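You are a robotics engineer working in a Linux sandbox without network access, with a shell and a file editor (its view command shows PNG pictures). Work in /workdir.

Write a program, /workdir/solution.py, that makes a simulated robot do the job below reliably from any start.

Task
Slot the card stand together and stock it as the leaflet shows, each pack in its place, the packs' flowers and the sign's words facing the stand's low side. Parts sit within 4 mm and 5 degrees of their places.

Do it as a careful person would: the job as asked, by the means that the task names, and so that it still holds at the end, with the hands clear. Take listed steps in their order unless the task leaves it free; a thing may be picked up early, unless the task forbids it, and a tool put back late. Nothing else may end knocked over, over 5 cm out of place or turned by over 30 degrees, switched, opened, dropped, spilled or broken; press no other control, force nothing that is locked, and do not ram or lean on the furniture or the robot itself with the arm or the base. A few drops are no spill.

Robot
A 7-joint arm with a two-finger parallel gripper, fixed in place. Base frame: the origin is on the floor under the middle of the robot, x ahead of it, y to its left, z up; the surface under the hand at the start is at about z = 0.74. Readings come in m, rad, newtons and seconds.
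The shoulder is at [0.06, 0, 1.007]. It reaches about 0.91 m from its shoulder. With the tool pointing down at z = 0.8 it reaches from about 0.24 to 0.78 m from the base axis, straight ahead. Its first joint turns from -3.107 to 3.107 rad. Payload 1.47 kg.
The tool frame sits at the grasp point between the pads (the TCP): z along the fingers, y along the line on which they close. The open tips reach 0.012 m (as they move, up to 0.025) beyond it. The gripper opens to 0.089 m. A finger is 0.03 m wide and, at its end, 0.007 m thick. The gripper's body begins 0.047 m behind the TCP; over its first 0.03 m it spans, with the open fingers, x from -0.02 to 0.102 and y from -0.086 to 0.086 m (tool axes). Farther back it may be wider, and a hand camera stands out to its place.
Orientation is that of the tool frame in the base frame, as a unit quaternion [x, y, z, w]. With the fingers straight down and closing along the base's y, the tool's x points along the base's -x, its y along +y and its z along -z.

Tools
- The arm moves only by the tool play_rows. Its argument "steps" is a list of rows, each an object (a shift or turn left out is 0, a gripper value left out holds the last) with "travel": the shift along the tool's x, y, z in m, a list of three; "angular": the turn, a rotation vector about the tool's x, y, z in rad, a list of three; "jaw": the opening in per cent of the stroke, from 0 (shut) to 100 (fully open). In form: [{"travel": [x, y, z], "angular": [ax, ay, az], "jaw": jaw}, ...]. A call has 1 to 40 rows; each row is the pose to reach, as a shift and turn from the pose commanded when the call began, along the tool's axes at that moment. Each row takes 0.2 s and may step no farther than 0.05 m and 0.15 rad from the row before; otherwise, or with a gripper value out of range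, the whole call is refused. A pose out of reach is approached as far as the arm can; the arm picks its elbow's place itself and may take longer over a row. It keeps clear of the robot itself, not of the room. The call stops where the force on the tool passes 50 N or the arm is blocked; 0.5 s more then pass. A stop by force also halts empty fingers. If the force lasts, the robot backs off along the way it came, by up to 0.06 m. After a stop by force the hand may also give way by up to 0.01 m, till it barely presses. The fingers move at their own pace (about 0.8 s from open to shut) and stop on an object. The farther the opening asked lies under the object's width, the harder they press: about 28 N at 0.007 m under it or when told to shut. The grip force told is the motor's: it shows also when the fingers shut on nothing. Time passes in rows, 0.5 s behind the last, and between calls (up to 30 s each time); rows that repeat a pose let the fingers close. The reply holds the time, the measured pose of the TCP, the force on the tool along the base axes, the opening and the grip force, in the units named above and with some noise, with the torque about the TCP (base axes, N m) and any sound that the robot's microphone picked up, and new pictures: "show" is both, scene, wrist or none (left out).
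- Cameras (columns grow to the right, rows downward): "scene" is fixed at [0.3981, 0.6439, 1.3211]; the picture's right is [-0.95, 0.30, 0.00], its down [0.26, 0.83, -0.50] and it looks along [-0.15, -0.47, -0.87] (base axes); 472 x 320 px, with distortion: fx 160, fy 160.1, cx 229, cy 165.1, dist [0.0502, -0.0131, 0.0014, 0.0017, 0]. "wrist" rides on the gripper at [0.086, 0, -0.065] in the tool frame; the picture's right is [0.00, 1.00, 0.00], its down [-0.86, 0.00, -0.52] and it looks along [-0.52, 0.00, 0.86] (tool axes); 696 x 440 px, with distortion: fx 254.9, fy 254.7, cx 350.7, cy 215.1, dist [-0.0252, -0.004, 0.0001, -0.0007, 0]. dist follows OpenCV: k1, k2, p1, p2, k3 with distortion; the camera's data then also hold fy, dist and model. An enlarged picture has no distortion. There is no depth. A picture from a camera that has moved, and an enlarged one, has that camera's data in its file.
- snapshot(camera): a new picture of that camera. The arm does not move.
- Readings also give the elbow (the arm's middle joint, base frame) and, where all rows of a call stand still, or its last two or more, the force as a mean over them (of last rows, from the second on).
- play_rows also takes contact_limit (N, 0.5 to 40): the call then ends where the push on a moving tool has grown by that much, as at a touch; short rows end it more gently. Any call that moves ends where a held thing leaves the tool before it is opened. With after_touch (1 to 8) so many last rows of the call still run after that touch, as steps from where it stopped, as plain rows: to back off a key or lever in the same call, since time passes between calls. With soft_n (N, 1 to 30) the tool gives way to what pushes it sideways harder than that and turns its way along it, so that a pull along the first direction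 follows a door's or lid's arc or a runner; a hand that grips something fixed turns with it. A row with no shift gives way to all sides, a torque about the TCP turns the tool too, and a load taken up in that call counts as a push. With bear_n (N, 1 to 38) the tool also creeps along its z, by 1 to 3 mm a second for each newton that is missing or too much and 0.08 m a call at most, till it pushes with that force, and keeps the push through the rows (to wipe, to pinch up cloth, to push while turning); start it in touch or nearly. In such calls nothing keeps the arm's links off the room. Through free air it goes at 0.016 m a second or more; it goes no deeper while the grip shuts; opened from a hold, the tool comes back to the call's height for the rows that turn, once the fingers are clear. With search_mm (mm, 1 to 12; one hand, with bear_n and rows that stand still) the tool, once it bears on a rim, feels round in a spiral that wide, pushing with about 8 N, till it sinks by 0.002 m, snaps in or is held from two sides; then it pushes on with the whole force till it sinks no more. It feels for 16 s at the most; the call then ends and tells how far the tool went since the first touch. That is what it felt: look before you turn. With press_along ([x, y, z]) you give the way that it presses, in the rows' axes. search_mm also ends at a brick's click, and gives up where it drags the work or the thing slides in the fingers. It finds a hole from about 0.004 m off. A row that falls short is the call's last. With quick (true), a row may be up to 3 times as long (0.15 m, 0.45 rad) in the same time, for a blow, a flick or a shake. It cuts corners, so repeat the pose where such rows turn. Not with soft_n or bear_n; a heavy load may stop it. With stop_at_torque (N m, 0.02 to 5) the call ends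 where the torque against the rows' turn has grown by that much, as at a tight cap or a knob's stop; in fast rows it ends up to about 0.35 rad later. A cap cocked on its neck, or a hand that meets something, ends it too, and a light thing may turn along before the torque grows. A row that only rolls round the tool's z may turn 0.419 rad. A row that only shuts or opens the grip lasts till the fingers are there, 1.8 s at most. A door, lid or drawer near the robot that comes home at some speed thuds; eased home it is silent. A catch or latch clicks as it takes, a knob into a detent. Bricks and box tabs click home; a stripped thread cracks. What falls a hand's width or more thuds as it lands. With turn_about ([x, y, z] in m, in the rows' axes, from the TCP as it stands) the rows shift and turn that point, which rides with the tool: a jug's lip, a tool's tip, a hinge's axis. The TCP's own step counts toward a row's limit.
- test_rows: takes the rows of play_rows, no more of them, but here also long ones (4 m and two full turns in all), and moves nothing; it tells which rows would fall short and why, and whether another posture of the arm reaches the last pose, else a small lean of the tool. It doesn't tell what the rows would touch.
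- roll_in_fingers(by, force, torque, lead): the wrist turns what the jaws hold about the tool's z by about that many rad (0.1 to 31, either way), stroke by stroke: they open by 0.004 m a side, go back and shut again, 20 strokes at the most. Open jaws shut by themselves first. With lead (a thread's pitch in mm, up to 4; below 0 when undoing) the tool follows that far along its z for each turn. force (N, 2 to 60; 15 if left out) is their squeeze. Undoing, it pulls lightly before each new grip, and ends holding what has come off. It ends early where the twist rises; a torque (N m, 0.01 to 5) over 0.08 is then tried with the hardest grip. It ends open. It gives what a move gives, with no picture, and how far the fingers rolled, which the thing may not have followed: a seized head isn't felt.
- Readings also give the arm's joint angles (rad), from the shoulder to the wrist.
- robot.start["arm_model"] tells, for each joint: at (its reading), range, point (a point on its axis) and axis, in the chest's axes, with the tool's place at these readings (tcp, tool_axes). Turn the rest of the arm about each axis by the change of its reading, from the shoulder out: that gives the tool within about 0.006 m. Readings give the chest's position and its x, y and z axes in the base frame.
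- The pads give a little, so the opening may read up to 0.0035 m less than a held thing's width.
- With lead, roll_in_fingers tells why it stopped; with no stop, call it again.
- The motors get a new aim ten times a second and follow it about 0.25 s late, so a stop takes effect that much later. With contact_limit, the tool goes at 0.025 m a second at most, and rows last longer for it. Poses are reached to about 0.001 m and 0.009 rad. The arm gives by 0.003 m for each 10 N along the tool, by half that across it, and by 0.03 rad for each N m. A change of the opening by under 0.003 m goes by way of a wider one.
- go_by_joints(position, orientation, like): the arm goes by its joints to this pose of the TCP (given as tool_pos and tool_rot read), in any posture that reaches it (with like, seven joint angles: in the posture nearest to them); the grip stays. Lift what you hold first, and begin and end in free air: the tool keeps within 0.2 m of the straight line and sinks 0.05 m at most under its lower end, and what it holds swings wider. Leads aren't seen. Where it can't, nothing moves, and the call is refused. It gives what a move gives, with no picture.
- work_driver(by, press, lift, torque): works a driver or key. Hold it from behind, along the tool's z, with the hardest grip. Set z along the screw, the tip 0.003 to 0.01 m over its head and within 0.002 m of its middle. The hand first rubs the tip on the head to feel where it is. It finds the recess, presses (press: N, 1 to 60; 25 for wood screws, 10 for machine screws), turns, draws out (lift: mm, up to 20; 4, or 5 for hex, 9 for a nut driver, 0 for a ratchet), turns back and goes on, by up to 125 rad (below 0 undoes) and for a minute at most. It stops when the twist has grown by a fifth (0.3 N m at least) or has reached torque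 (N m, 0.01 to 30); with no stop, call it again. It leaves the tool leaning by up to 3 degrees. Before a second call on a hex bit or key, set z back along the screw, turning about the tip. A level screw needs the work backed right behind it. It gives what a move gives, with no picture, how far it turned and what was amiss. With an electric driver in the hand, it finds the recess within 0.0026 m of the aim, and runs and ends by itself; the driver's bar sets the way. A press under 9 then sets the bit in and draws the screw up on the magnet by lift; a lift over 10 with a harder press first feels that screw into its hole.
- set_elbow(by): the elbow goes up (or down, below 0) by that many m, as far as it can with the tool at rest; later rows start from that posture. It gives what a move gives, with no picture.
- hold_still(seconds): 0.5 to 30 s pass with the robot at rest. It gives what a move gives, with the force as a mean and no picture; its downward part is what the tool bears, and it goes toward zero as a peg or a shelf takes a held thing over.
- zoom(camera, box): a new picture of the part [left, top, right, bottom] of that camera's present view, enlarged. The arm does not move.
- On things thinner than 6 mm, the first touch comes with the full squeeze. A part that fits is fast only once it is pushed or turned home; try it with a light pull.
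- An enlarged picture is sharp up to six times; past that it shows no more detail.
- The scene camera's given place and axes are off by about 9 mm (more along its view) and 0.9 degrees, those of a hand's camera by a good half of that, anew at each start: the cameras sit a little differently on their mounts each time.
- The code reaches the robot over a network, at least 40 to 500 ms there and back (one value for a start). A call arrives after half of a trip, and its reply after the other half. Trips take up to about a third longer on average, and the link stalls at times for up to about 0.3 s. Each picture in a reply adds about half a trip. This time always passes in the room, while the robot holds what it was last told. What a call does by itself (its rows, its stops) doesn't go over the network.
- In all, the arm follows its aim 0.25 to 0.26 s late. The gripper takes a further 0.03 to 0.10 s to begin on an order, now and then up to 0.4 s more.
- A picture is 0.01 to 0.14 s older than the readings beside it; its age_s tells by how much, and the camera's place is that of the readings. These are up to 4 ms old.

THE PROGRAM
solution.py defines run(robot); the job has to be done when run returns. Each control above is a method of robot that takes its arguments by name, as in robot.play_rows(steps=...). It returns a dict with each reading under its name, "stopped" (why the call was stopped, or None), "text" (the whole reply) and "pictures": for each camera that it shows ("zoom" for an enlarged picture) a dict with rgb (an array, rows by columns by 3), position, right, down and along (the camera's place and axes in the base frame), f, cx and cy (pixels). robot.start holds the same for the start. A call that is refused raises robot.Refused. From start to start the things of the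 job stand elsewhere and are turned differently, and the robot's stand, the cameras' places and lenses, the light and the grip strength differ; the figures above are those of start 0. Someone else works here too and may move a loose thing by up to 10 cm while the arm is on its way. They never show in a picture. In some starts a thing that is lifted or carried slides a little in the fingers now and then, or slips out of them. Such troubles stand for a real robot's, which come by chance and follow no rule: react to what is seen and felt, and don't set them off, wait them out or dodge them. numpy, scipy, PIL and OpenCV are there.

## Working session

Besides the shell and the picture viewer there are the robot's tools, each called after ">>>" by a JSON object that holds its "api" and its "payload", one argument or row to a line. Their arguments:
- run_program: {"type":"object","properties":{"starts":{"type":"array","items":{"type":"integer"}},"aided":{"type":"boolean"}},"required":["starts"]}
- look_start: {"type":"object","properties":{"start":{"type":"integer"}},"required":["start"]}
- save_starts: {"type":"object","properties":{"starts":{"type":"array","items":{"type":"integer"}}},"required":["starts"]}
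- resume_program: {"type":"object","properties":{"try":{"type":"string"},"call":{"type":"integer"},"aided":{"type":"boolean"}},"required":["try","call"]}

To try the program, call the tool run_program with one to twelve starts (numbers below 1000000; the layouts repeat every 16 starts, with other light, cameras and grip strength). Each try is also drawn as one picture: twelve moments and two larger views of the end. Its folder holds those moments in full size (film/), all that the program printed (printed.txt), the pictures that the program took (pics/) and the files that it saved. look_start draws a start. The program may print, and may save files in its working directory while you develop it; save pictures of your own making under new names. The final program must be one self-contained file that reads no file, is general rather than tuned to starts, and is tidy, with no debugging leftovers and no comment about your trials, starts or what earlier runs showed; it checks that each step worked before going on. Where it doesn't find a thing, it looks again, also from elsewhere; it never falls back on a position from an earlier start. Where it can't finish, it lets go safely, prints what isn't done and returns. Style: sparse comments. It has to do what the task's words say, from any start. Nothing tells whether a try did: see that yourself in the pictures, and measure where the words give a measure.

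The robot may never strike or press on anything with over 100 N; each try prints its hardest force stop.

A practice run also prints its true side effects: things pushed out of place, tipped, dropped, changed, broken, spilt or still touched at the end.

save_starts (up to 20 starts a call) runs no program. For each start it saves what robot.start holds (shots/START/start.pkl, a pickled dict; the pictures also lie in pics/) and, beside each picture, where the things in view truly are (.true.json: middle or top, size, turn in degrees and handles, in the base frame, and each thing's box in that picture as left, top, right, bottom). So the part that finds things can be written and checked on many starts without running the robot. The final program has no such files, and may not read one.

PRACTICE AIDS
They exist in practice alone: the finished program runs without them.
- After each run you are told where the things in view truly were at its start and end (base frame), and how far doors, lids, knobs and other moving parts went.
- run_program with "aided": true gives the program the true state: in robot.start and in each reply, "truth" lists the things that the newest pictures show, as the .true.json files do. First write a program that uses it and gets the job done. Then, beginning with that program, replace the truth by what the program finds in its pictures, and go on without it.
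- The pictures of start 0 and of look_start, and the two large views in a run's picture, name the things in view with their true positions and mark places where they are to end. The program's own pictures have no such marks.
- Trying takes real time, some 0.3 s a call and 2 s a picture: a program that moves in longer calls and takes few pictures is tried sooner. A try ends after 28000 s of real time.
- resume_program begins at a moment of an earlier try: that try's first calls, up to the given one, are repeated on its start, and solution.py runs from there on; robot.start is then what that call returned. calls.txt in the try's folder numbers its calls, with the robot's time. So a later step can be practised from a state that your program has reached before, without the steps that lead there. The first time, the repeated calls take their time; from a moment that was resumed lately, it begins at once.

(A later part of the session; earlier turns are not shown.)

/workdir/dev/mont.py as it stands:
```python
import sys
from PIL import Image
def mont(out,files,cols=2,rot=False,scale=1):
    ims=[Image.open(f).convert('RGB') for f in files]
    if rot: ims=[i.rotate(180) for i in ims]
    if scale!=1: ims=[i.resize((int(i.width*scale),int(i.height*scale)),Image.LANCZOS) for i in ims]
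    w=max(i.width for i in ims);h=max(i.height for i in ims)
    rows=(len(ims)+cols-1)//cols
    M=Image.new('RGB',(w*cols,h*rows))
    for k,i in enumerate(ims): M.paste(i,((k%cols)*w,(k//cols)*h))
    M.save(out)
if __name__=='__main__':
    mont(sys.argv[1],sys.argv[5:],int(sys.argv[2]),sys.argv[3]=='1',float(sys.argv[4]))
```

```bash
cd /workdir && cat src/b_vision.py
```

```text
# ---------------------------------------------------------------- vision

def smooth(image, sigma):
    return cv2.GaussianBlur(image, (0, 0), sigma)


def edge_map(rgb, valid):
    """Edges of about equal weight, as doubled gradient angles in two channels."""
    soft = smooth(rgb, 0.8)
    gx, gy = (cv2.Sobel(soft, cv2.CV_32F, *d, scale=1 / 8) for d in ((1, 0), (0, 1)))
    ones = np.ones(3, np.float32)
    xx, yy, xy = (gx * gx) @ ones, (gy * gy) @ ones, (gx * gy) @ ones
    weight = valid / (0.6 * (xx + yy) + 0.6 * smooth(xx + yy, 1.5) + 25)
    return np.dstack([(xx - yy) * weight, 2 * xy * weight]).astype(np.float32)


class Lens:
    """What the hand camera's given place and focal length are off by."""

    def __init__(self):
        self.error = np.zeros(7)


class View:
    def __init__(self, picture, gap, lens):
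        self.rgb = picture['rgb'].astype(np.float32)
        self.given = frame(np.array(picture['position']) * 1000,
                           picture['right'], picture['down'], picture['along'])
        self.tool = self.given @ inverse(CAMERA)
        self.given_f = picture['f']
        self.centre = np.array([picture['cx'], picture['cy']]) - 0.5
        self.size = np.array(self.rgb.shape[1::-1])
        self.lens = lens
        self.refresh()
        self.free = self._free_of_fingers(gap)
        self._edges = {}

    def refresh(self):
        self.pose = self.given @ pose(self.lens.error[:3], self.lens.error[3:6])
        self.eye = self.pose[:3, 3]
        self.f = self.given_f * (1 + self.lens.error[6])

    def _free_of_fingers(self, gap):
        free = np.zeros(self.rgb.shape[:2], np.uint8)
        free[3:-3, 3:-3] = 1
        rim = 1.0 if self.lens.error.any() else 7.0
        for block in finger_blocks(gap, 99):
            hull = cv2.convexHull(self.project(apply(self.tool, block)).clip(-9999, 9999).astype(np.int32))
            cv2.fillConvexPoly(free, hull, 0)
            cv2.polylines(free, [hull], True, 0, int(rim * self.f / 50) + 1)
        return free

    def local(self, points):
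        return (points - self.eye) @ self.pose[:3, :3]

    def project(self, points):
        q = self.local(points)
        return self.centre + self.f * q[..., :2] / np.maximum(q[..., 2:], 1.0)

    def scale_at(self, point):
        return self.f / max(self.local(point)[2], 40.0)

    def cell(self, pixels):
        i = np.rint(pixels).clip(0, self.size - 1).astype(int)
        return i[..., 1], i[..., 0]

    def sees(self, points, bodies):
        seen = self.free[self.cell(self.project(points))] > 0
        for body in bodies:
            if seen.any():
                back = inverse(body.pose)
                seen[seen] = ~body.shape.hides(apply(back, points[seen]), apply(back, self.eye))
        return seen

    def edges(self, blur):
        level = max(0, int(round(2 * np.log2(max(blur, 1.0)))))
        if not self._edges:
            self._edges[None] = edge_map(self.rgb, self.free)
        if level not in self._edges:
            self._edges[level] = smooth(self._edges[None], 2 ** (level / 2)) * 2 ** (level / 2)
        return self._edges[level]

    def nearest_edges(self, pixels, normals, reach):
        """Offset to the likeliest edge along each normal, and that edge's contrast."""
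        half = np.ceil(reach.max() * 1.5) + 1
        steps = np.arange(-half, half + 0.1, 0.5)
        along = normals[:, ::-1] * (1, -1)
        profile = 0
        for k in (-1.5, -0.5, 0.5, 1.5):
            at = (pixels + k * along)[:, None] + steps[:, None] * normals[:, None]
            profile = profile + cv2.remap(self.rgb, at.astype(np.float32), None, cv2.INTER_CUBIC,
                                          borderMode=cv2.BORDER_REPLICATE) / 4
        slope = norm(profile[:, 3:] - profile[:, :-3]) / 1.5
        a, b, c = slope[:, :-2], slope[:, 1:-1], slope[:, 2:]
        offsets = steps[2:-3] + 0.25 + 0.25 * (a - c) / np.minimum(a - 2 * b + c, -1e-6)
        merit = ((b >= a) & (b > c)) * b ** 0.7 * np.exp(-0.5 * (offsets / reach[:, None]) ** 2)
        best = np.arange(len(b)), merit.argmax(1)
        return offsets[best].clip(-half, half), b[best] * (merit[best] > 0)


class Sighting:
    """The edge points of one body that one view shows."""

    def __init__(self, body, view, others, floor):
        shape, self.view = body.shape, view
        to_eye = unit(apply(inverse(body.pose), view.eye) - shape.points)
        facing = np.maximum((to_eye * shape.first).sum(1), (to_eye * shape.second).sum(1))
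        world = apply(body.pose, shape.points)
        keep = (facing > 0.08) & (world[:, 2] > floor)
        keep[keep] = view.sees(world[keep], [body] + [b for b in others if b is not body])
        self.points, self.tangents = shape.points[keep], shape.tangents[keep]
        self.weights = np.where(shape.outer[keep], 1.0, 0.15)

    def scores(self, poses, blur):
        turns, places = poses[:, :3, :3].transpose(0, 2, 1), poses[:, None, :3, 3]
        pick = slice(None, None, len(self.points) // 250 + 1)
        world = self.points[pick] @ turns + places
        pixels = self.view.project(world)
        t = unit(self.view.project(world + self.tangents[pick] @ turns) - pixels)
        e = self.view.edges(blur * self.view.scale_at(world[0].mean(0)))[self.view.cell(pixels)]
        match = e[..., 0] * (t[..., 1] ** 2 - t[..., 0] ** 2) - e[..., 1] * 2 * t[..., 0] * t[..., 1]
        return match.mean(1) * len(self.points)

    def measure(self, T, reach):
        """Pixel misfits, their weights, and their derivatives by the body's and the lens's errors."""
        view = self.view
        world = apply(T, self.points)
        q, pixels = view.local(world), view.project(world)
        normals = unit(view.project(world + self.tangents @ T[:3, :3].T) - pixels)[:, ::-1] * (1, -1)
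        scale = view.f / np.maximum(q[:, 2], 20)
        window = (reach * scale).clip(1.0, 25)
        misfit, contrast = view.nearest_edges(pixels, normals, window)
        slant = (normals * q[:, :2]).sum(1) / q[:, 2]
        pull = scale[:, None] * np.column_stack([normals, -slant])
        on_body = pull @ view.pose[:3, :3].T @ T[:3, :3]
        slopes = np.column_stack([on_body, np.cross(self.points, on_body),
                                  -pull, -np.cross(q, pull), view.f * slant])
        clear = ((contrast - 3) / 6).clip(0, 1)
        spread = 0.6 + 0.15 * scale
        weights = self.weights * clear / spread ** 2 / (1 + (2 * misfit / window) ** 2) ** 2
        hits = clear * (abs(misfit) < 0.6 + 0.45 * scale)
        return misfit, weights, slopes, hits


def sightings_of(body, views, others, floor):
    found = [Sighting(body, view, others, floor) for view in views]
    return [s for s in found if len(s.points) >= 8]


def perturbed(T, twists, pivot):
    moves = np.tile(np.eye(4), (len(twists), 1, 1))
    moves[:, :3, :3] = Rotation.from_rotvec(twists[:, 3:]).as_matrix()
    moves[:, :3, 3] = twists[:, :3] + pivot - moves[:, :3, :3] @ pivot
    return T @ moves


def search(body, views, others, spread, floor=-np.inf, pivot=np.zeros(3), count=700):
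    """Moves the body to the pose within about the spread whose edges match best."""
    sightings = sightings_of(body, views, others, floor)
    if not sightings:
        return
    random = np.random.default_rng(0)
    spread = np.array(spread, float)
    best, blur = np.zeros((1, 6)), spread[:3].max() / 3
    for share in (1, 0.35, 0.12):
        twists = best[random.integers(len(best), size=count)] + random.normal(size=(count, 6)) * spread * share
        twists = np.vstack([best, twists])
        poses = perturbed(body.pose, twists, pivot)
        order = np.argsort(-sum(s.scores(poses, blur * share ** 0.7) for s in sightings))
        best = twists[order[:count // 60]]
    body.pose = poses[order[0]]


def fit(body, views, others, spread, floor=-np.inf, pivot=np.zeros(3), prior=None,
        reaches=(1.5, 1.0, 0.7, 0.5, 0.5)):
    """Refines the body's pose and notes what share of its edges the views bear out."""
    prior = body.pose if prior is None else prior
    about = np.eye(6)
    about[:3, 3:] = np.cross(pivot, np.eye(3))
    stiffness = about.T @ np.diag(1 / np.array(spread, float) ** 2) @ about
    sightings = sightings_of(body, views, others, floor)
    body.support = 0.0
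    if not sightings:
        return body.support
    for reach in reaches:
        misfit, weights, slopes, hits = map(
            np.concatenate, zip(*(s.measure(body.pose, reach) for s in sightings)))
        slopes, off = slopes[:, :6], inverse(prior) @ body.pose
        step = np.linalg.solve(slopes.T * weights @ slopes + stiffness,
                               slopes.T @ (weights * misfit) - stiffness @ np.r_[off[:3, 3], turn_of(off)])
        body.pose = body.pose @ pose(step[:3], step[3:])
    shares = np.concatenate([s.weights for s in sightings])
    body.support = hits @ shares / (shares.sum() + 4)
    return body.support


def calibrate(lens, bodies, views, floors, reaches):
    """Fits the lens's errors together with the poses of bodies that stand upright."""
    count = len(bodies)
    stiffness = 1 / np.r_[np.tile([20, 20, 20, 0.01, 0.01, 0.1], count), [5] * 3, [0.01] * 3, 0.003] ** 2
    for reach in reaches:
        matrix, pull = np.diag(stiffness), np.zeros(6 * count + 7)
        pull[-7:] = -stiffness[-7:] * lens.error
        for k, (body, floor) in enumerate(zip(bodies, floors)):
            index = np.r_[6 * k:6 * k + 6, -7:0]
            pull[index[3:5]] = stiffness[3:5] * np.cross(Z, body.pose[2, :3])[:2]
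            for sighting in sightings_of(body, views, bodies, floor):
                misfit, weights, slopes, _ = sighting.measure(body.pose, reach)
                weights = weights / max(1.0, reach) ** 2
                matrix[np.ix_(index, index)] += slopes.T * weights @ slopes
                pull[index] += slopes.T @ (weights * misfit)
        step = np.linalg.solve(matrix, pull)
        for k, body in enumerate(bodies):
            body.pose = body.pose @ pose(step[6 * k:6 * k + 3], step[6 * k + 3:6 * k + 6])
        lens.error = lens.error + step[-7:]
        for view in views:
            view.refresh()


class EdgeField:
    """Edges on which several views agree, sampled on level planes over a patch of the table."""

    CELL = 2.0

    def __init__(self, views, patch, half_sizes):
        self.views = views
        self.origin = patch @ pose((-half_sizes[0], -half_sizes[1], 0))
        self.cells = tuple(int(2 * h / self.CELL) for h in half_sizes)
        self._levels = {}

    def level(self, height):
        if height not in self._levels:
            self._levels[height] = self._gather(height)
        return self._levels[height]

    def _gather(self, height):
        fine = (self.cells[0] * 2, self.cells[1] * 2)
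        grid = np.meshgrid(*(np.arange(n, dtype=np.float32) * self.CELL for n in self.cells))
        total = np.zeros((4, *self.cells[::-1]), np.float32)
        for view in self.views:
            plane = inverse(view.pose) @ self.origin @ pose(height * Z)
            lens = np.array([[view.f, 0, view.centre[0]], [0, view.f, view.centre[1]], [0, 0, 1]])
            warp = lens @ (plane[:3][:, [0, 1, 3]] * (self.CELL / 2, self.CELL / 2, 1))
            valid = cv2.warpPerspective(view.free, warp, fine, flags=cv2.WARP_INVERSE_MAP)
            x, y, w, h = cv2.boundingRect(valid[::2, ::2].copy())
            if min(w, h) < 4:
                continue
            crop = np.s_[y:y + h, x:x + w]
            rgb = cv2.warpPerspective(view.rgb, warp @ [[1, 0, 2 * x], [0, 1, 2 * y], [0, 0, 1]],
                                      (2 * w, 2 * h), flags=cv2.WARP_INVERSE_MAP | cv2.INTER_LINEAR,
                                      borderMode=cv2.BORDER_REPLICATE)
            valid = valid[2 * y:2 * (y + h), 2 * x:2 * (x + w)]
            e = smooth(edge_map(rgb, valid), 1.0)[::2, ::2]
            eye = apply(inverse(self.origin), view.eye)
            dx, dy = grid[0][crop] - float(eye[0]), grid[1][crop] - float(eye[1])
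            upright = (e[..., 0] * (dy * dy - dx * dx) - e[..., 1] * 2 * dx * dy) / (dx * dx + dy * dy + 900)
            total[:, y:y + h, x:x + w] += (e[..., 0], e[..., 1], upright, valid[::2, ::2])
        return total[:3] / (total[3] + min(1.0, len(self.views) - 0.99))

    def candidates(self, shape, rest, floor, count):
        """The best matching poses of a shape that rests so on the table, at any place and yaw."""
        points, tangents = apply(rest, shape.points), shape.tangents @ rest[:3, :3].T
        up = np.maximum(shape.first @ rest[2, :3], shape.second @ rest[2, :3]) > 0.9
        upright = (abs(tangents[:, 2]) > 0.9) & (np.ptp(points[:, 2]) > 30)
        use = np.flatnonzero((up | upright) & (points[:, 2] > floor))
        use = use[np.linspace(0, len(use) - 1, min(len(use), 90)).astype(int)]
        heights = np.where(upright, np.round(points[:, 2] / 15 - 0.2) * 15, np.round(points[:, 2]))
        levels = [self.level(heights[i]) for i in use]
        pad = int(norm(points[:, :2]).max() / self.CELL) + 2
        columns, rows = self.cells
        best, best_yaw = np.zeros((2, rows, columns), np.float32)
        full = np.pi if shape in (PACK, SIGN) or shape.symmetric else 2 * np.pi
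        full = full if rest[2, 2] > 0.9 else 2 * np.pi
        for yaw in np.linspace(0, full, int(full * pad / 1.5), endpoint=False):
            turn = pose(turn=yaw * Z)
            offsets = pad - np.rint(apply(turn, points[use]) / self.CELL).astype(int)
            score = np.zeros((rows + 2 * pad, columns + 2 * pad), np.float32)
            for (i, j, _), t, level in zip(offsets, apply(turn, tangents[use]), levels):
                score[j:j + rows, i:i + columns] += level[2] if abs(t[2]) > 0.9 else cv2.addWeighted(
                    level[0], t[1] ** 2 - t[0] ** 2, level[1], -2 * t[0] * t[1], 0)
            score = score[pad:-pad, pad:-pad]
            best_yaw[score > best] = yaw
            np.maximum(best, score, out=best)
        js, is_ = np.nonzero((best == cv2.dilate(best, np.ones((7, 7), np.uint8))) & (best > 0))
        order = np.argsort(-best[js, is_])[:count]
        return [self.origin @ pose((i * self.CELL, j * self.CELL, 0), best_yaw[j, i] * Z) @ rest
                for i, j in zip(is_[order], js[order])]


def colours_on(body, points, normal, views, others):
    """Colours of the given points of one face, from each view that shows enough of them."""
    world, outward = apply(body.pose, points), body.pose[:3, :3] @ normal
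    found = []
    for view in views:
        if unit(view.eye - world.mean(0)) @ outward > 0.12:
            seen = view.sees(world, [b for b in others if b is not body])
            if seen.mean() > 0.25:
                found.append(view.rgb[view.cell(view.project(world[seen]))])
    return np.vstack(found) if found else np.zeros((0, 3), np.float32)


def hue_and_saturation(rgb):
    return cv2.cvtColor(np.float32(rgb).reshape(1, -1, 3) / 255, cv2.COLOR_RGB2HSV)[0, :, :2].T
```

```bash
cd /workdir && cat src/c_arm.py dev/tail_survey.py && cat runs/007_start4/log.txt && ls runs/007_start4 runs/007_start4/*
```

```text
# ---------------------------------------------------------------- the arm

class Setback(Exception):
    """A step did not work out."""


class Kinematics:
    def __init__(self, start):
        model, chest = start['arm_model'], np.array(start['chest position'])
        self.rest = np.array(model['at'])
        self.axes = unit(np.array(model['axis']))
        self.points = (np.array(model['point']) + chest) * 1000
        self.tool = frame((np.array(model['tcp']) + chest) * 1000, *model['tool_axes'])
        self.low, self.high = np.array(model['range']).T + [[0.04], [-0.04]]
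        self.shoulder = self.points[0]

    def bearing(self, point):
        return np.arctan2(*(point - self.shoulder)[1::-1])

    def swing(self, T):
        """How far the camera's side is turned from pointing away from the robot."""
        return wrap(np.arctan2(T[1, 0] + T[0, 1], T[0, 0] - T[1, 1]) - self.bearing(T[:3, 3]))

    def _forward(self, joints):
        T, axes, points = np.eye(4), [], []
        for axis, point, angle in zip(self.axes, self.points, joints - self.rest):
            axes.append(T[:3, :3] @ axis)
            points.append(apply(T, point))
            link = pose(turn=axis * angle)
            link[:3, 3] = point - link[:3, :3] @ point
            T = T @ link
        T = T @ self.tool
        return T, np.vstack([np.cross(axes, T[:3, 3] - points).T / 300, np.transpose(axes)])

    def solve(self, T):
        """Joint angles with the elbow up that reach the pose, or None."""
        joints = np.array([self.bearing(T[:3, 3]), 0.3, 0, 1.8, 0, 1.0, -self.swing(T)])
        ease = np.array([1, 1, 0.3, 1, 1, 1, 1])
        for _ in range(70):
            reached, slopes = self._forward(joints)
            error = np.r_[(T - reached)[:3, 3] / 300, turn_of(T @ inverse(reached))]
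            if norm(error) < 1e-3:
                return joints
            slopes = slopes * ease
            step = ease * (slopes.T @ np.linalg.solve(slopes @ slopes.T + 2e-3 * np.eye(6), error))
            joints = np.clip(joints + step / max(1, 2 * norm(step)), self.low, self.high)
        return None


class Arm:
    def __init__(self, robot):
        self.robot, self.reply = robot, robot.start
        self.kinematics = Kinematics(robot.start)
        self.lens = Lens()
        self.camera = robot.start['pictures']['wrist']
        self.biases = []
        self._view_of(self.camera)

    def _read_pose(self):
        return pose(np.array(self.reply['tool_pos']) * 1000,
                    Rotation.from_quat(self.reply['tool_rot']).as_rotvec())

    @property
    def pose(self):
        """The tool's pose, reckoned like the places of the hand camera."""
        read, bias = self._read_pose(), np.mean(self.biases[-12:], axis=0)
        T = pose(turn=bias[3:]) @ read
        T[:3, 3] = read[:3, 3] + bias[:3]
        return T

    @property
    def gap(self):
        return self.reply['finger_gap'] * 1000

    @property
    def force(self):
        return np.array(self.reply['force'])

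    def _view_of(self, picture):
        view, read = View(picture, self.gap, self.lens), self._read_pose()
        self.biases.append(np.r_[(view.tool - read)[:3, 3], turn_of(view.tool @ inverse(read))])
        return view

    def picture(self, points=None, margin=8.0):
        """An enlarged picture that takes in as many of the points as the camera does."""
        size = np.array(self.camera['rgb'].shape[1::-1])
        low, high = np.zeros(2), size
        if points is not None:
            q = apply(inverse(self.pose @ CAMERA @ pose(self.lens.error[:3])), points)
            depth = np.maximum(q[:, 2:], 30)
            pixels = (self.camera['cx'], self.camera['cy']) + self.camera['f'] * q[:, :2] / depth
            rim = margin * self.camera['f'] / depth
            low = (pixels - rim).min(0).clip(0, size - 100)
            high = np.maximum((pixels + rim).max(0).clip(0, size), low + 100)
        reply = self.robot.zoom(camera='wrist', box=[int(v) for v in (*low, *high)])
        return self._view_of(reply['pictures']['zoom'])

    def move(self, *waypoints, pace=40.0, gap=None, limit=None, rest=2):
        """Passes through the poses at so many mm a row; tells whether it got to the end."""
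        path = [self.pose]
        for goal in waypoints:
            begin = path[-1]
            way = inverse(begin) @ goal
            count = int(max(norm(way[:3, 3]) / pace, norm(turn_of(way)) / 0.13)) + 1
            path += [begin @ pose(way[:3, 3] * k / count, turn_of(way) * k / count)
                     for k in range(1, count + 1)]
        path += path[-1:] * rest
        jaw = {} if gap is None else {'jaw': float(np.clip(100 * gap / FULL_GAP, 0, 100))}
        options = {} if limit is None else {'contact_limit': limit}
        while len(path) > 1:
            back, rows = inverse(path[0]), []
            for T in path[1:41]:
                rows.append({'travel': ((back @ T)[:3, 3] / 1000).tolist(),
                             'angular': turn_of(back @ T).tolist(), **jaw})
                if norm(rows[-1]['angular']) > 2.9:
                    break
            self.reply = self.robot.play_rows(steps=rows, **options)
            if self.reply['stopped']:
                return False
            path = path[len(rows):]
        return True

    def set_gap(self, gap):
        self.move(gap=gap, rest=3)

    def wait(self, seconds=0.5):
        self.reply = self.robot.hold_still(seconds=seconds)

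    def settle(self, goal, points, tolerance, limit=None):
        """Corrects the pose until these points of the tool frame are near enough their places."""
        for gain in (1.0, 0.8, 0.6, 0.6):
            now = self.pose
            if norm((apply(goal, points) - apply(now, points)) * (1, 1, 0.5)).max() < tolerance:
                break
            way = inverse(now) @ goal
            if not self.move(now @ pose(way[:3, 3] * gain, turn_of(way) * gain), limit=limit, rest=1):
                break

    def take_posture(self, goal):
        joints = self.kinematics.solve(goal)
        like = {} if joints is None else {'like': joints.tolist()}
        try:
            self.reply = self.robot.go_by_joints(
                position=(goal[:3, 3] / 1000).tolist(),
                orientation=Rotation.from_matrix(goal[:3, :3]).as_quat().tolist(), **like)
        except self.robot.Refused:
            return False
        return not self.reply['stopped']

    def arc_to(self, begin, end):
        """Poses round the robot from begin to end that keep the wrist within its range."""
        k = self.kinematics
        wrist = self.reply['joint angles'][6]
        round_base = wrap(k.bearing(end[:3, 3]) - k.bearing(begin[:3, 3]))
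        spin = round_base + k.swing(end) + wrist - wrap(k.swing(begin) + wrist)
        tilt = turn_of(pose(turn=-spin * Z) @ end @ inverse(begin))
        first = begin[:3, 3] - k.shoulder
        last = apply(pose(turn=-round_base * Z), end[:3, 3] - k.shoulder)
        count = int(max(abs(round_base) / 0.3, abs(spin) / 0.6)) + 1
        poses = []
        for s in np.arange(1, count + 1) / count:
            T = pose(turn=s * spin * Z) @ pose(turn=s * tilt) @ begin
            T[:3, 3] = k.shoulder + apply(pose(turn=s * round_base * Z), first + s * (last - first))
            poses.append(T)
        return poses


import pickle
def viewpoint(target, side, lean, distance):
    T=hand_at(target,side,lean)
    return T@pose(-CAMERA[:3,3]-distance*CLEAR_RAY)
def run(robot):
    a=Arm(robot); k=a.kinematics; rec=[]; log=open('log.txt','w')
    z=robot.zoom
    def shot(name,T,pts=None):
        a.move(*a.arc_to(a.pose,T),rest=3)
        print(name,apart(T,a.pose),a.reply['joint angles'],k.solve(T),a.reply['stopped'],file=log)
        v=a.picture(pts); rec.append((name,dict(rgb=v.rgb.astype(np.uint8),position=v.given[:3,3]/1000,right=v.given[:3,0],down=v.given[:3,1],along=v.given[:3,2],f=v.given_f,cx=v.centre[0]+.5,cy=v.centre[1]+.5),a.gap))
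    b=k.bearing(a.pose[:3,3]); base=k.shoulder*(1,1,0)+750*Z
    T=viewpoint(base+550*heading(b),heading(b),25,430)
    print(a.take_posture(T),file=log); shot('over',T)
    t=[t for t in robot.start['truth'] if t['name']=='low panel'][0]
    F=apply(pose(np.array(t['centre'])*1000,Z*np.radians(t['yaw']+90)),np.array([-22,-281,-16.]))
    b=k.bearing(F); box=F+block_points(((-115,115),(-115,115),(0,0)),999)@pose(turn=Z*np.radians(t['yaw']+90))[:3,:3].T
    for sw,lean,d in ((1.57,5,250),(0,50,230),(-1.57,35,330),(-2.7,16,200)):
        shot('cal',viewpoint(F,heading(b+sw),lean,d),box)
    for i,db in enumerate((-0.6,-0.2,0.2,0.6)):
        for r in ((440,660),(660,440))[i%2]:
            P=base+r*heading(b+db)
            shot('survey',viewpoint(P,heading(b+db),16,360),P+block_points(((-190,190),(-250,250),(0,0)),999)@pose(turn=Z*(b+db))[:3,:3].T)
    pickle.dump((rec,robot.start['truth'],a.biases),open('data.pkl','wb'))
    log.close()
True
over (np.float64(0.5627644795843764), np.float64(0.006613169278379455)) [1.328, -0.476, 0.005, 2.325, 0.009, 0.862, -0.01] [ 1.33626620e+00 -4.83056675e-01  8.70330720e-06  2.33182948e+00
 -6.18156522e-05  8.56679325e-01  8.16791275e-05] None
cal (np.float64(1.0580963286973495), np.float64(0.005041189803863965)) [1.14, 0.031, -0.658, 2.093, 0.124, 1.038, -1.742] [ 4.86484499e-01  2.13390675e-02  1.91100713e-03  2.09928386e+00
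  1.00976683e-01  1.03232517e+00 -1.72687401e+00] None
cal (np.float64(1.8014626048488034), np.float64(0.005211096788372353)) [0.068, -0.553, 0.801, 2.974, 2.787, 0.302, -2.386] None None
cal (np.float64(1.276030681035533), np.float64(0.007114114613135405)) [-1.819, -0.979, 2.546, 0.805, 3.054, -1.658, -1.253] [ 1.13561589  0.26569587 -0.00392707  1.73056999 -0.51545994  1.50030148
  2.23992826] None
cal (np.float64(149.01319603111628), np.float64(1.1137213961488373)) [-1.834, -0.981, 2.543, 0.815, 3.075, -1.651, -1.215] [ 6.86976455e-01  4.66831352e-01 -1.22163408e-03  1.63903935e+00
 -9.73791041e-02  1.30000463e+00  2.83163784e+00] None
survey (np.float64(1.5550922573374342), np.float64(0.0046670288714824966)) [-2.086, 0.119, 2.176, 1.918, 3.0, -1.019, -3.002] [-6.95523713e-03 -5.66003674e-01  8.17747674e-06  2.48005195e+00
 -5.65717907e-05  9.48446663e-01  7.60594880e-05] None
survey (np.float64(12.436818909430006), np.float64(0.004795595536495682)) [-0.194, 1.025, 1.11, 0.483, 2.147, -1.585, -2.892] [-6.92970371e-03  1.91736977e-01  4.13895837e-06  1.72908892e+00
 -2.30810682e-05  9.41606547e-01  6.41179889e-05] None
survey (np.float64(137.95974314748892), np.float64(0.2309464459737205)) [0.033, 1.07, 1.192, 0.353, 2.028, -1.632, -2.937] [ 3.93070296e-01  1.91736977e-01  4.13895837e-06  1.72908892e+00
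 -2.30810682e-05  9.41606547e-01  6.41179889e-05] None
survey (np.float64(1.2489387622344092), np.float64(0.007001668794872282)) [-1.143, 0.45, 1.943, 1.965, 2.56, -1.126, -2.557] [ 3.93044763e-01 -5.66003674e-01  8.17747674e-06  2.48005195e+00
 -5.65717908e-05  9.48446663e-01  7.60594880e-05] None
survey (np.float64(1.0751285157998294), np.float64(0.006637925266707399)) [-0.716, 0.471, 1.932, 1.969, 2.536, -1.145, -2.538] [ 7.93044763e-01 -5.66003674e-01  8.17747674e-06  2.48005195e+00
 -5.65717907e-05  9.48446663e-01  7.60594880e-05] None
survey (np.float64(12.551852929985511), np.float64(0.003256793309180747)) [0.62, 1.047, 1.187, 0.443, 2.066, -1.614, -2.897] [ 7.93070296e-01  1.91736977e-01  4.13895837e-06  1.72908892e+00
 -2.30810682e-05  9.41606547e-01  6.41179889e-05] None
survey (np.float64(137.43669959006948), np.float64(0.23578183378083176)) [0.728, 1.068, 1.375, 0.534, 1.909, -1.628, -2.831] [ 1.19307030e+00  1.91736977e-01  4.13895837e-06  1.72908892e+00
 -2.30810682e-05  9.41606547e-01  6.41179889e-05] None
survey (np.float64(0.7535311453353937), np.float64(0.0018448217531564024)) [-0.192, 0.668, 1.976, 2.009, 2.328, -1.26, -2.339] [ 1.19304476e+00 -5.66003674e-01  8.17747674e-06  2.48005195e+00
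 -5.65717907e-05  9.48446663e-01  7.60594880e-05] None
runs/007_start4/calls.txt
runs/007_start4/data.pkl
runs/007_start4/film.png
runs/007_start4/log.txt
runs/007_start4/printed.txt
runs/007_start4/solution.py

runs/007_start4:
calls.txt
data.pkl
film
film.png
log.txt
pics
printed.txt
solution.py

runs/007_start4/film:
00_0s.png
01_8s.png
02_8s.png
03_14s.png
04_20s.png
05_20s.png
06_27s.png
07_27s.png
08_33s.png
09_40s.png
10_40s.png
11_44s.png

runs/007_start4/pics:
000_scene.json
000_scene.png
000_wrist.json
000_wrist.png
003_zoom.json
003_zoom.png
006_zoom.json
006_zoom.png
009_zoom.json
009_zoom.png
011_zoom.json
011_zoom.png
014_zoom.json
014_zoom.png
016_zoom.json
016_zoom.png
019_zoom.json
019_zoom.png
021_zoom.json
021_zoom.png
024_zoom.json
024_zoom.png
026_zoom.json
026_zoom.png
028_zoom.json
028_zoom.png
031_zoom.json
031_zoom.png
033_zoom.json
033_zoom.png
```

```bash
cd /workdir && for s in 6 10; do python3 - <<EOF
import re
t=open('runs/007_start$s/log.txt').read().replace('\n ',' ')
for l in t.split('\n'):
    l=l.replace('np.float64','')
    l=re.sub(r'-?\d+\.\d+(e[-+]\d+)?',lambda m:'%.2f'%float(m.group(0)),l)
    print(re.sub(' +',' ',l))
EOF
done; cut -c1-200 runs/007_start4/calls.txt | head -40; python3 -c "
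import pickle
s=pickle.load(open('shots/0/start.pkl','rb'));print(s['arm_model']);print(s.keys())"
```

```text
True
over ((0.13), (0.00)) [0.81, -0.48, 0.03, 2.33, 0.02, 0.86, -0.01] [ 0.85 -0.48 0.00 2.33 0.00 0.86 0.00] None
cal ((0.47), (0.01)) [0.96, 0.33, -0.18, 1.70, 0.16, 1.13, -1.74] [ 0.81 0.33 0.00 1.70 0.10 1.12 -1.70] None
cal ((0.89), (0.01)) [-0.29, 0.52, 1.32, 2.91, 0.49, -0.94, -0.66] [ 0.90 0.15 0.00 2.95 0.00 -0.83 0.00] None
cal ((43.22), (0.28)) [1.27, 1.07, 0.36, 0.67, 2.20, -1.65, -1.24] [ 1.37 0.57 -0.01 1.29 -0.53 1.58 2.11] None
cal ((133.56), (1.43)) [1.32, 1.12, 0.16, 0.53, 2.37, -1.66, -1.32] [ 0.98 0.86 -0.00 0.99 -0.10 1.55 2.80] None
survey ((2.05), (0.01)) [0.99, -0.10, -0.63, 1.93, 3.05, -1.01, -3.04] [ 0.30 -0.57 0.00 2.48 0.00 0.95 0.00] None
survey ((21.91), (0.01)) [3.05, -1.02, -1.73, 0.82, 1.96, -1.58, -2.70] [0.30 0.19 0.00 1.73 0.00 0.94 0.00] None
survey ((214.24), (0.36)) [3.06, -1.09, -1.54, 0.85, 1.79, -1.65, -2.66] [0.70 0.19 0.00 1.73 0.00 0.94 0.00] None
survey ((1.62), (0.01)) [2.48, -0.73, -1.14, 2.03, 2.27, -1.31, -2.27] [ 0.70 -0.57 0.00 2.48 0.00 0.95 0.00] None
survey ((1.36), (0.00)) [2.85, -0.66, -1.17, 2.00, 2.34, -1.26, -2.34] [ 1.10 -0.57 0.00 2.48 0.00 0.95 0.00] None
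survey ((170.58), (0.00)) [3.07, -0.52, -1.50, 1.79, 2.46, -1.19, -2.54] [1.10 0.19 0.00 1.73 0.00 0.94 0.00] None
survey ((262.94), (0.40)) [3.06, -0.50, -1.51, 1.78, 2.48, -1.18, -2.56] [1.50 0.19 0.00 1.73 0.00 0.94 0.00] None
survey ((0.81), (0.01)) [3.04, -0.39, -1.19, 1.97, 2.63, -1.09, -2.62] [ 1.50 -0.57 0.00 2.48 0.00 0.95 0.00] None

True
over ((0.90), (0.00)) [0.41, -0.48, -0.00, 2.33, -0.00, 0.85, 0.00] [ 0.41 -0.48 0.00 2.33 -0.00 0.86 0.00] None
cal ((2.56), (0.01)) [0.40, -0.27, -0.69, 2.34, -0.10, 1.02, -1.57] [-0.33 -0.20 -0.00 2.34 0.10 1.02 -1.75] None
cal ((41.72), (0.44)) [0.22, -1.35, -1.39, 3.15, -1.45, 0.67, 0.07] None None
cal ((0.81), (0.00)) [1.06, 0.10, -0.68, 1.97, -0.44, 1.46, 2.28] [ 0.40 0.08 0.00 1.96 -0.49 1.49 2.32] None
cal ((1.56), (0.00)) [0.71, 0.37, -0.90, 1.96, 0.19, 1.21, 2.63] [-0.10 0.25 -0.00 1.95 -0.10 1.20 2.85] None
survey ((0.78), (0.00)) [0.46, -1.07, -0.86, 2.40, -0.91, 1.39, 0.74] [-0.81 -0.57 0.00 2.48 -0.00 0.95 0.00] None
survey ((0.97), (0.00)) [1.22, -0.82, -1.55, 1.66, -0.98, 1.29, 0.56] [-0.81 0.19 0.00 1.73 -0.00 0.94 -0.00] None
survey ((1.08), (0.00)) [1.62, -0.81, -1.56, 1.67, -0.96, 1.28, 0.56] [-0.41 0.19 0.00 1.73 -0.00 0.94 -0.00] None
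survey ((0.51), (0.00)) [0.84, -1.04, -0.85, 2.41, -0.90, 1.37, 0.73] [-0.41 -0.57 0.00 2.48 -0.00 0.95 0.00] None
survey ((1.31), (0.00)) [1.13, -0.94, -0.82, 2.42, -0.81, 1.27, 0.66] [-0.01 -0.57 0.00 2.48 -0.00 0.95 0.00] None
survey ((1.90), (0.00)) [2.02, -0.65, -1.69, 1.69, -0.78, 1.15, 0.48] [-0.01 0.19 0.00 1.73 -0.00 0.94 -0.00] None
survey ((1.60), (0.01)) [2.44, -0.65, -1.69, 1.67, -0.78, 1.17, 0.48] [ 0.39 0.19 0.00 1.73 -0.00 0.94 -0.00] None
survey ((2.07), (0.00)) [1.51, -0.94, -0.82, 2.42, -0.79, 1.26, 0.64] [ 0.39 -0.57 0.00 2.48 -0.00 0.95 0.00] None

1 2.8 s go_by_joints
2 4.3 s play_rows
3 4.5 s zoom
4 8.3 s play_rows
5 8.5 s zoom
6 14.0 s play_rows
7 14.2 s zoom
8 18.6 s play_rows
9 18.8 s zoom
10 19.8 s play_rows
11 20.0 s zoom
12 23.8 s play_rows
13 24.0 s zoom
14 26.6 s play_rows
15 26.8 s zoom
16 29.3 s play_rows
17 29.4 s zoom
18 33.2 s play_rows
19 33.4 s zoom
20 35.6 s play_rows
21 35.8 s zoom
22 38.0 s play_rows
23 38.2 s zoom
24 40.3 s play_rows
25 40.5 s zoom
26 44.1 s play_rows
27 44.3 s zoom
{'at': [1.2247, -0.62116, -0.59184, 2.14117, -0.33074, 1.53816, -2.40594], 'range': [[-3.05433, 3.05433], [-2.02458, 2.05949], [-3.05433, 3.05433], [-0.05236, 3.15905], [-3.05433, 3.05433], [-1.65806, 3.10669], [-3.05433, 3.05433]], 'point': [[0.06, 0.0, 0.0], [0.06, 0.0, 0.0], [0.0022, -0.1604, 0.2383], [0.0417, -0.137, 0.2636], [0.3142, 0.0756, 0.3257], [0.3142, 0.0756, 0.3257], [0.3706, 0.1266, 0.2287]], 'axis': [[0.0, 0.0, 1.0], [-0.9407, 0.3392, 0.0], [-0.1974, -0.5474, 0.8132], [-0.6268, 0.7083, 0.3247], [0.741, 0.6707, -0.0326], [-0.671, 0.7414, 0.0001], [0.0, 0.0001, -1.0]], 'slides': [False, False, False, False, False, False, False], 'tcp': [0.3706, 0.1267, 0.0789], 'tool_axes': [[-1.0, 0.0001, 0.0], [0.0001, 1.0, 0.0001], [0.0, 0.0001, -1.0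]]}
dict_keys(['stopped', 'text', 'clock', 'tool_pos', 'tool_rot', 'force', 'wrist_torque', 'finger_gap', 'grip_force', 'joint angles', 'elbow', 'chest position', 'chest axes', 'pictures', 'arm_model'])
```

View /workdir/runs/007_start4/film.png

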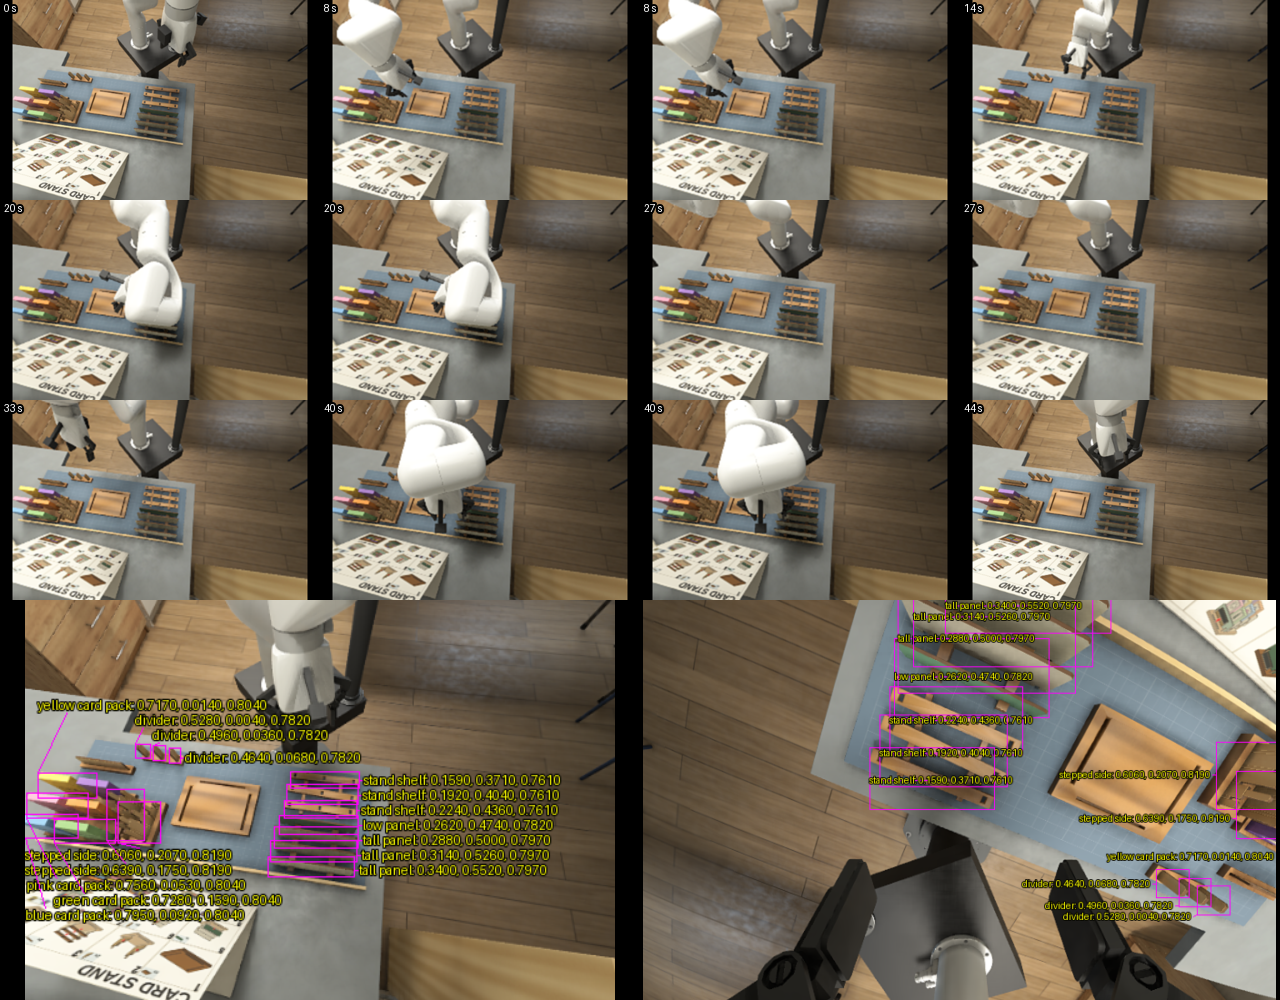

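```bash
cd /workdir && ls runs/007_start10/pics/*zoom.png | xargs python3 dev/mont.py /tmp/m.png 4 0 0.5 && python3 -c "
import pickle
rec,truth,b=pickle.load(open('runs/007_start10/data.pkl','rb'))
for n,p,g in rec: print(n,p['rgb'].shape,round(p['f']),p['position'].round(3),g)
print(truth[0]); import numpy as np; print(np.array(b).round(4))"
```

```text
over (441, 696, 3) 219 [0.506 0.193 1.176] 88.5
cal (441, 696, 3) 403 [ 0.456 -0.033  1.011] 88.5
cal (441, 696, 3) 335 [ 0.376 -0.061  0.978] 88.5
cal (441, 696, 3) 487 [0.47  0.022 1.078] 88.5
cal (441, 696, 3) 338 [ 0.446 -0.081  0.965] 88.5
survey (441, 696, 3) 382 [ 0.366 -0.319  1.11 ] 88.5
survey (441, 696, 3) 383 [ 0.518 -0.478  1.111] 88.5
survey (441, 696, 3) 379 [ 0.668 -0.261  1.109] 88.5
survey (441, 696, 3) 383 [ 0.466 -0.174  1.11 ] 88.5
survey (441, 696, 3) 382 [ 0.502 -0.003  1.11 ] 88.5
survey (441, 696, 3) 381 [ 0.721 -0.003  1.109] 88.5
survey (441, 696, 3) 382 [0.672 0.254 1.111] 88.5
survey (441, 696, 3) 380 [0.468 0.168 1.109] 88.5
{'name': 'stepped side', 'centre': [0.525, -0.232, 0.819], 'size': [0.104, 0.006, 0.135], 'yaw': 0.0, 'tilt': 0, 'foot_top_z': [0.752, 0.887]}
[[ 2.2680e-01 -5.6480e-01 -6.4600e-02  1.0000e-04 -4.0000e-04  3.0000e-04]
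 [ 1.1293e+00 -3.2300e-01  1.1280e-01 -5.0000e-04 -9.0000e-04  1.3000e-03]
 [ 8.1060e-01 -3.8520e-01  5.2000e-02  5.0000e-04  4.0000e-04 -1.0000e-04]
 [ 1.2249e+00 -3.0660e-01  1.6260e-01  2.0000e-04 -0.0000e+00 -0.0000e+00]
 [ 4.0030e-01 -7.9190e-01  2.0640e-01  7.0000e-04 -1.1000e-03  7.0000e-04]
 [ 4.3220e-01 -6.3500e-01  4.9330e-01 -9.0000e-04 -1.3000e-03 -5.0000e-04]
 [ 1.2004e+00 -8.9130e-01  1.5520e-01  1.6000e-03 -3.0000e-04 -1.3000e-03]
 [ 9.7610e-01 -8.0550e-01 -6.1800e-02  3.0000e-04 -4.0000e-04  1.0000e-04]
 [ 8.7300e-01 -8.4830e-01  8.1600e-02 -5.0000e-04  3.0000e-04 -1.2000e-03]
 [ 1.3298e+00 -6.2360e-01  1.6410e-01  7.0000e-04 -1.0000e-03 -1.0000e-03]
 [ 8.1430e-01 -3.7000e-01  1.4800e-02  1.2000e-03 -1.4000e-03 -3.0000e-04]
 [ 7.0450e-01 -6.4770e-01 -9.0000e-04  8.0000e-04 -1.0000e-04 -1.1000e-03]
 [ 8.7040e-01 -4.6630e-01  7.0000e-03  4.0000e-04  1.0000e-04 -5.0000e-04]
 [ 1.1083e+00 -6.0500e-01  2.9570e-01 -5.0000e-04  0.0000e+00 -0.0000e+00]]
```

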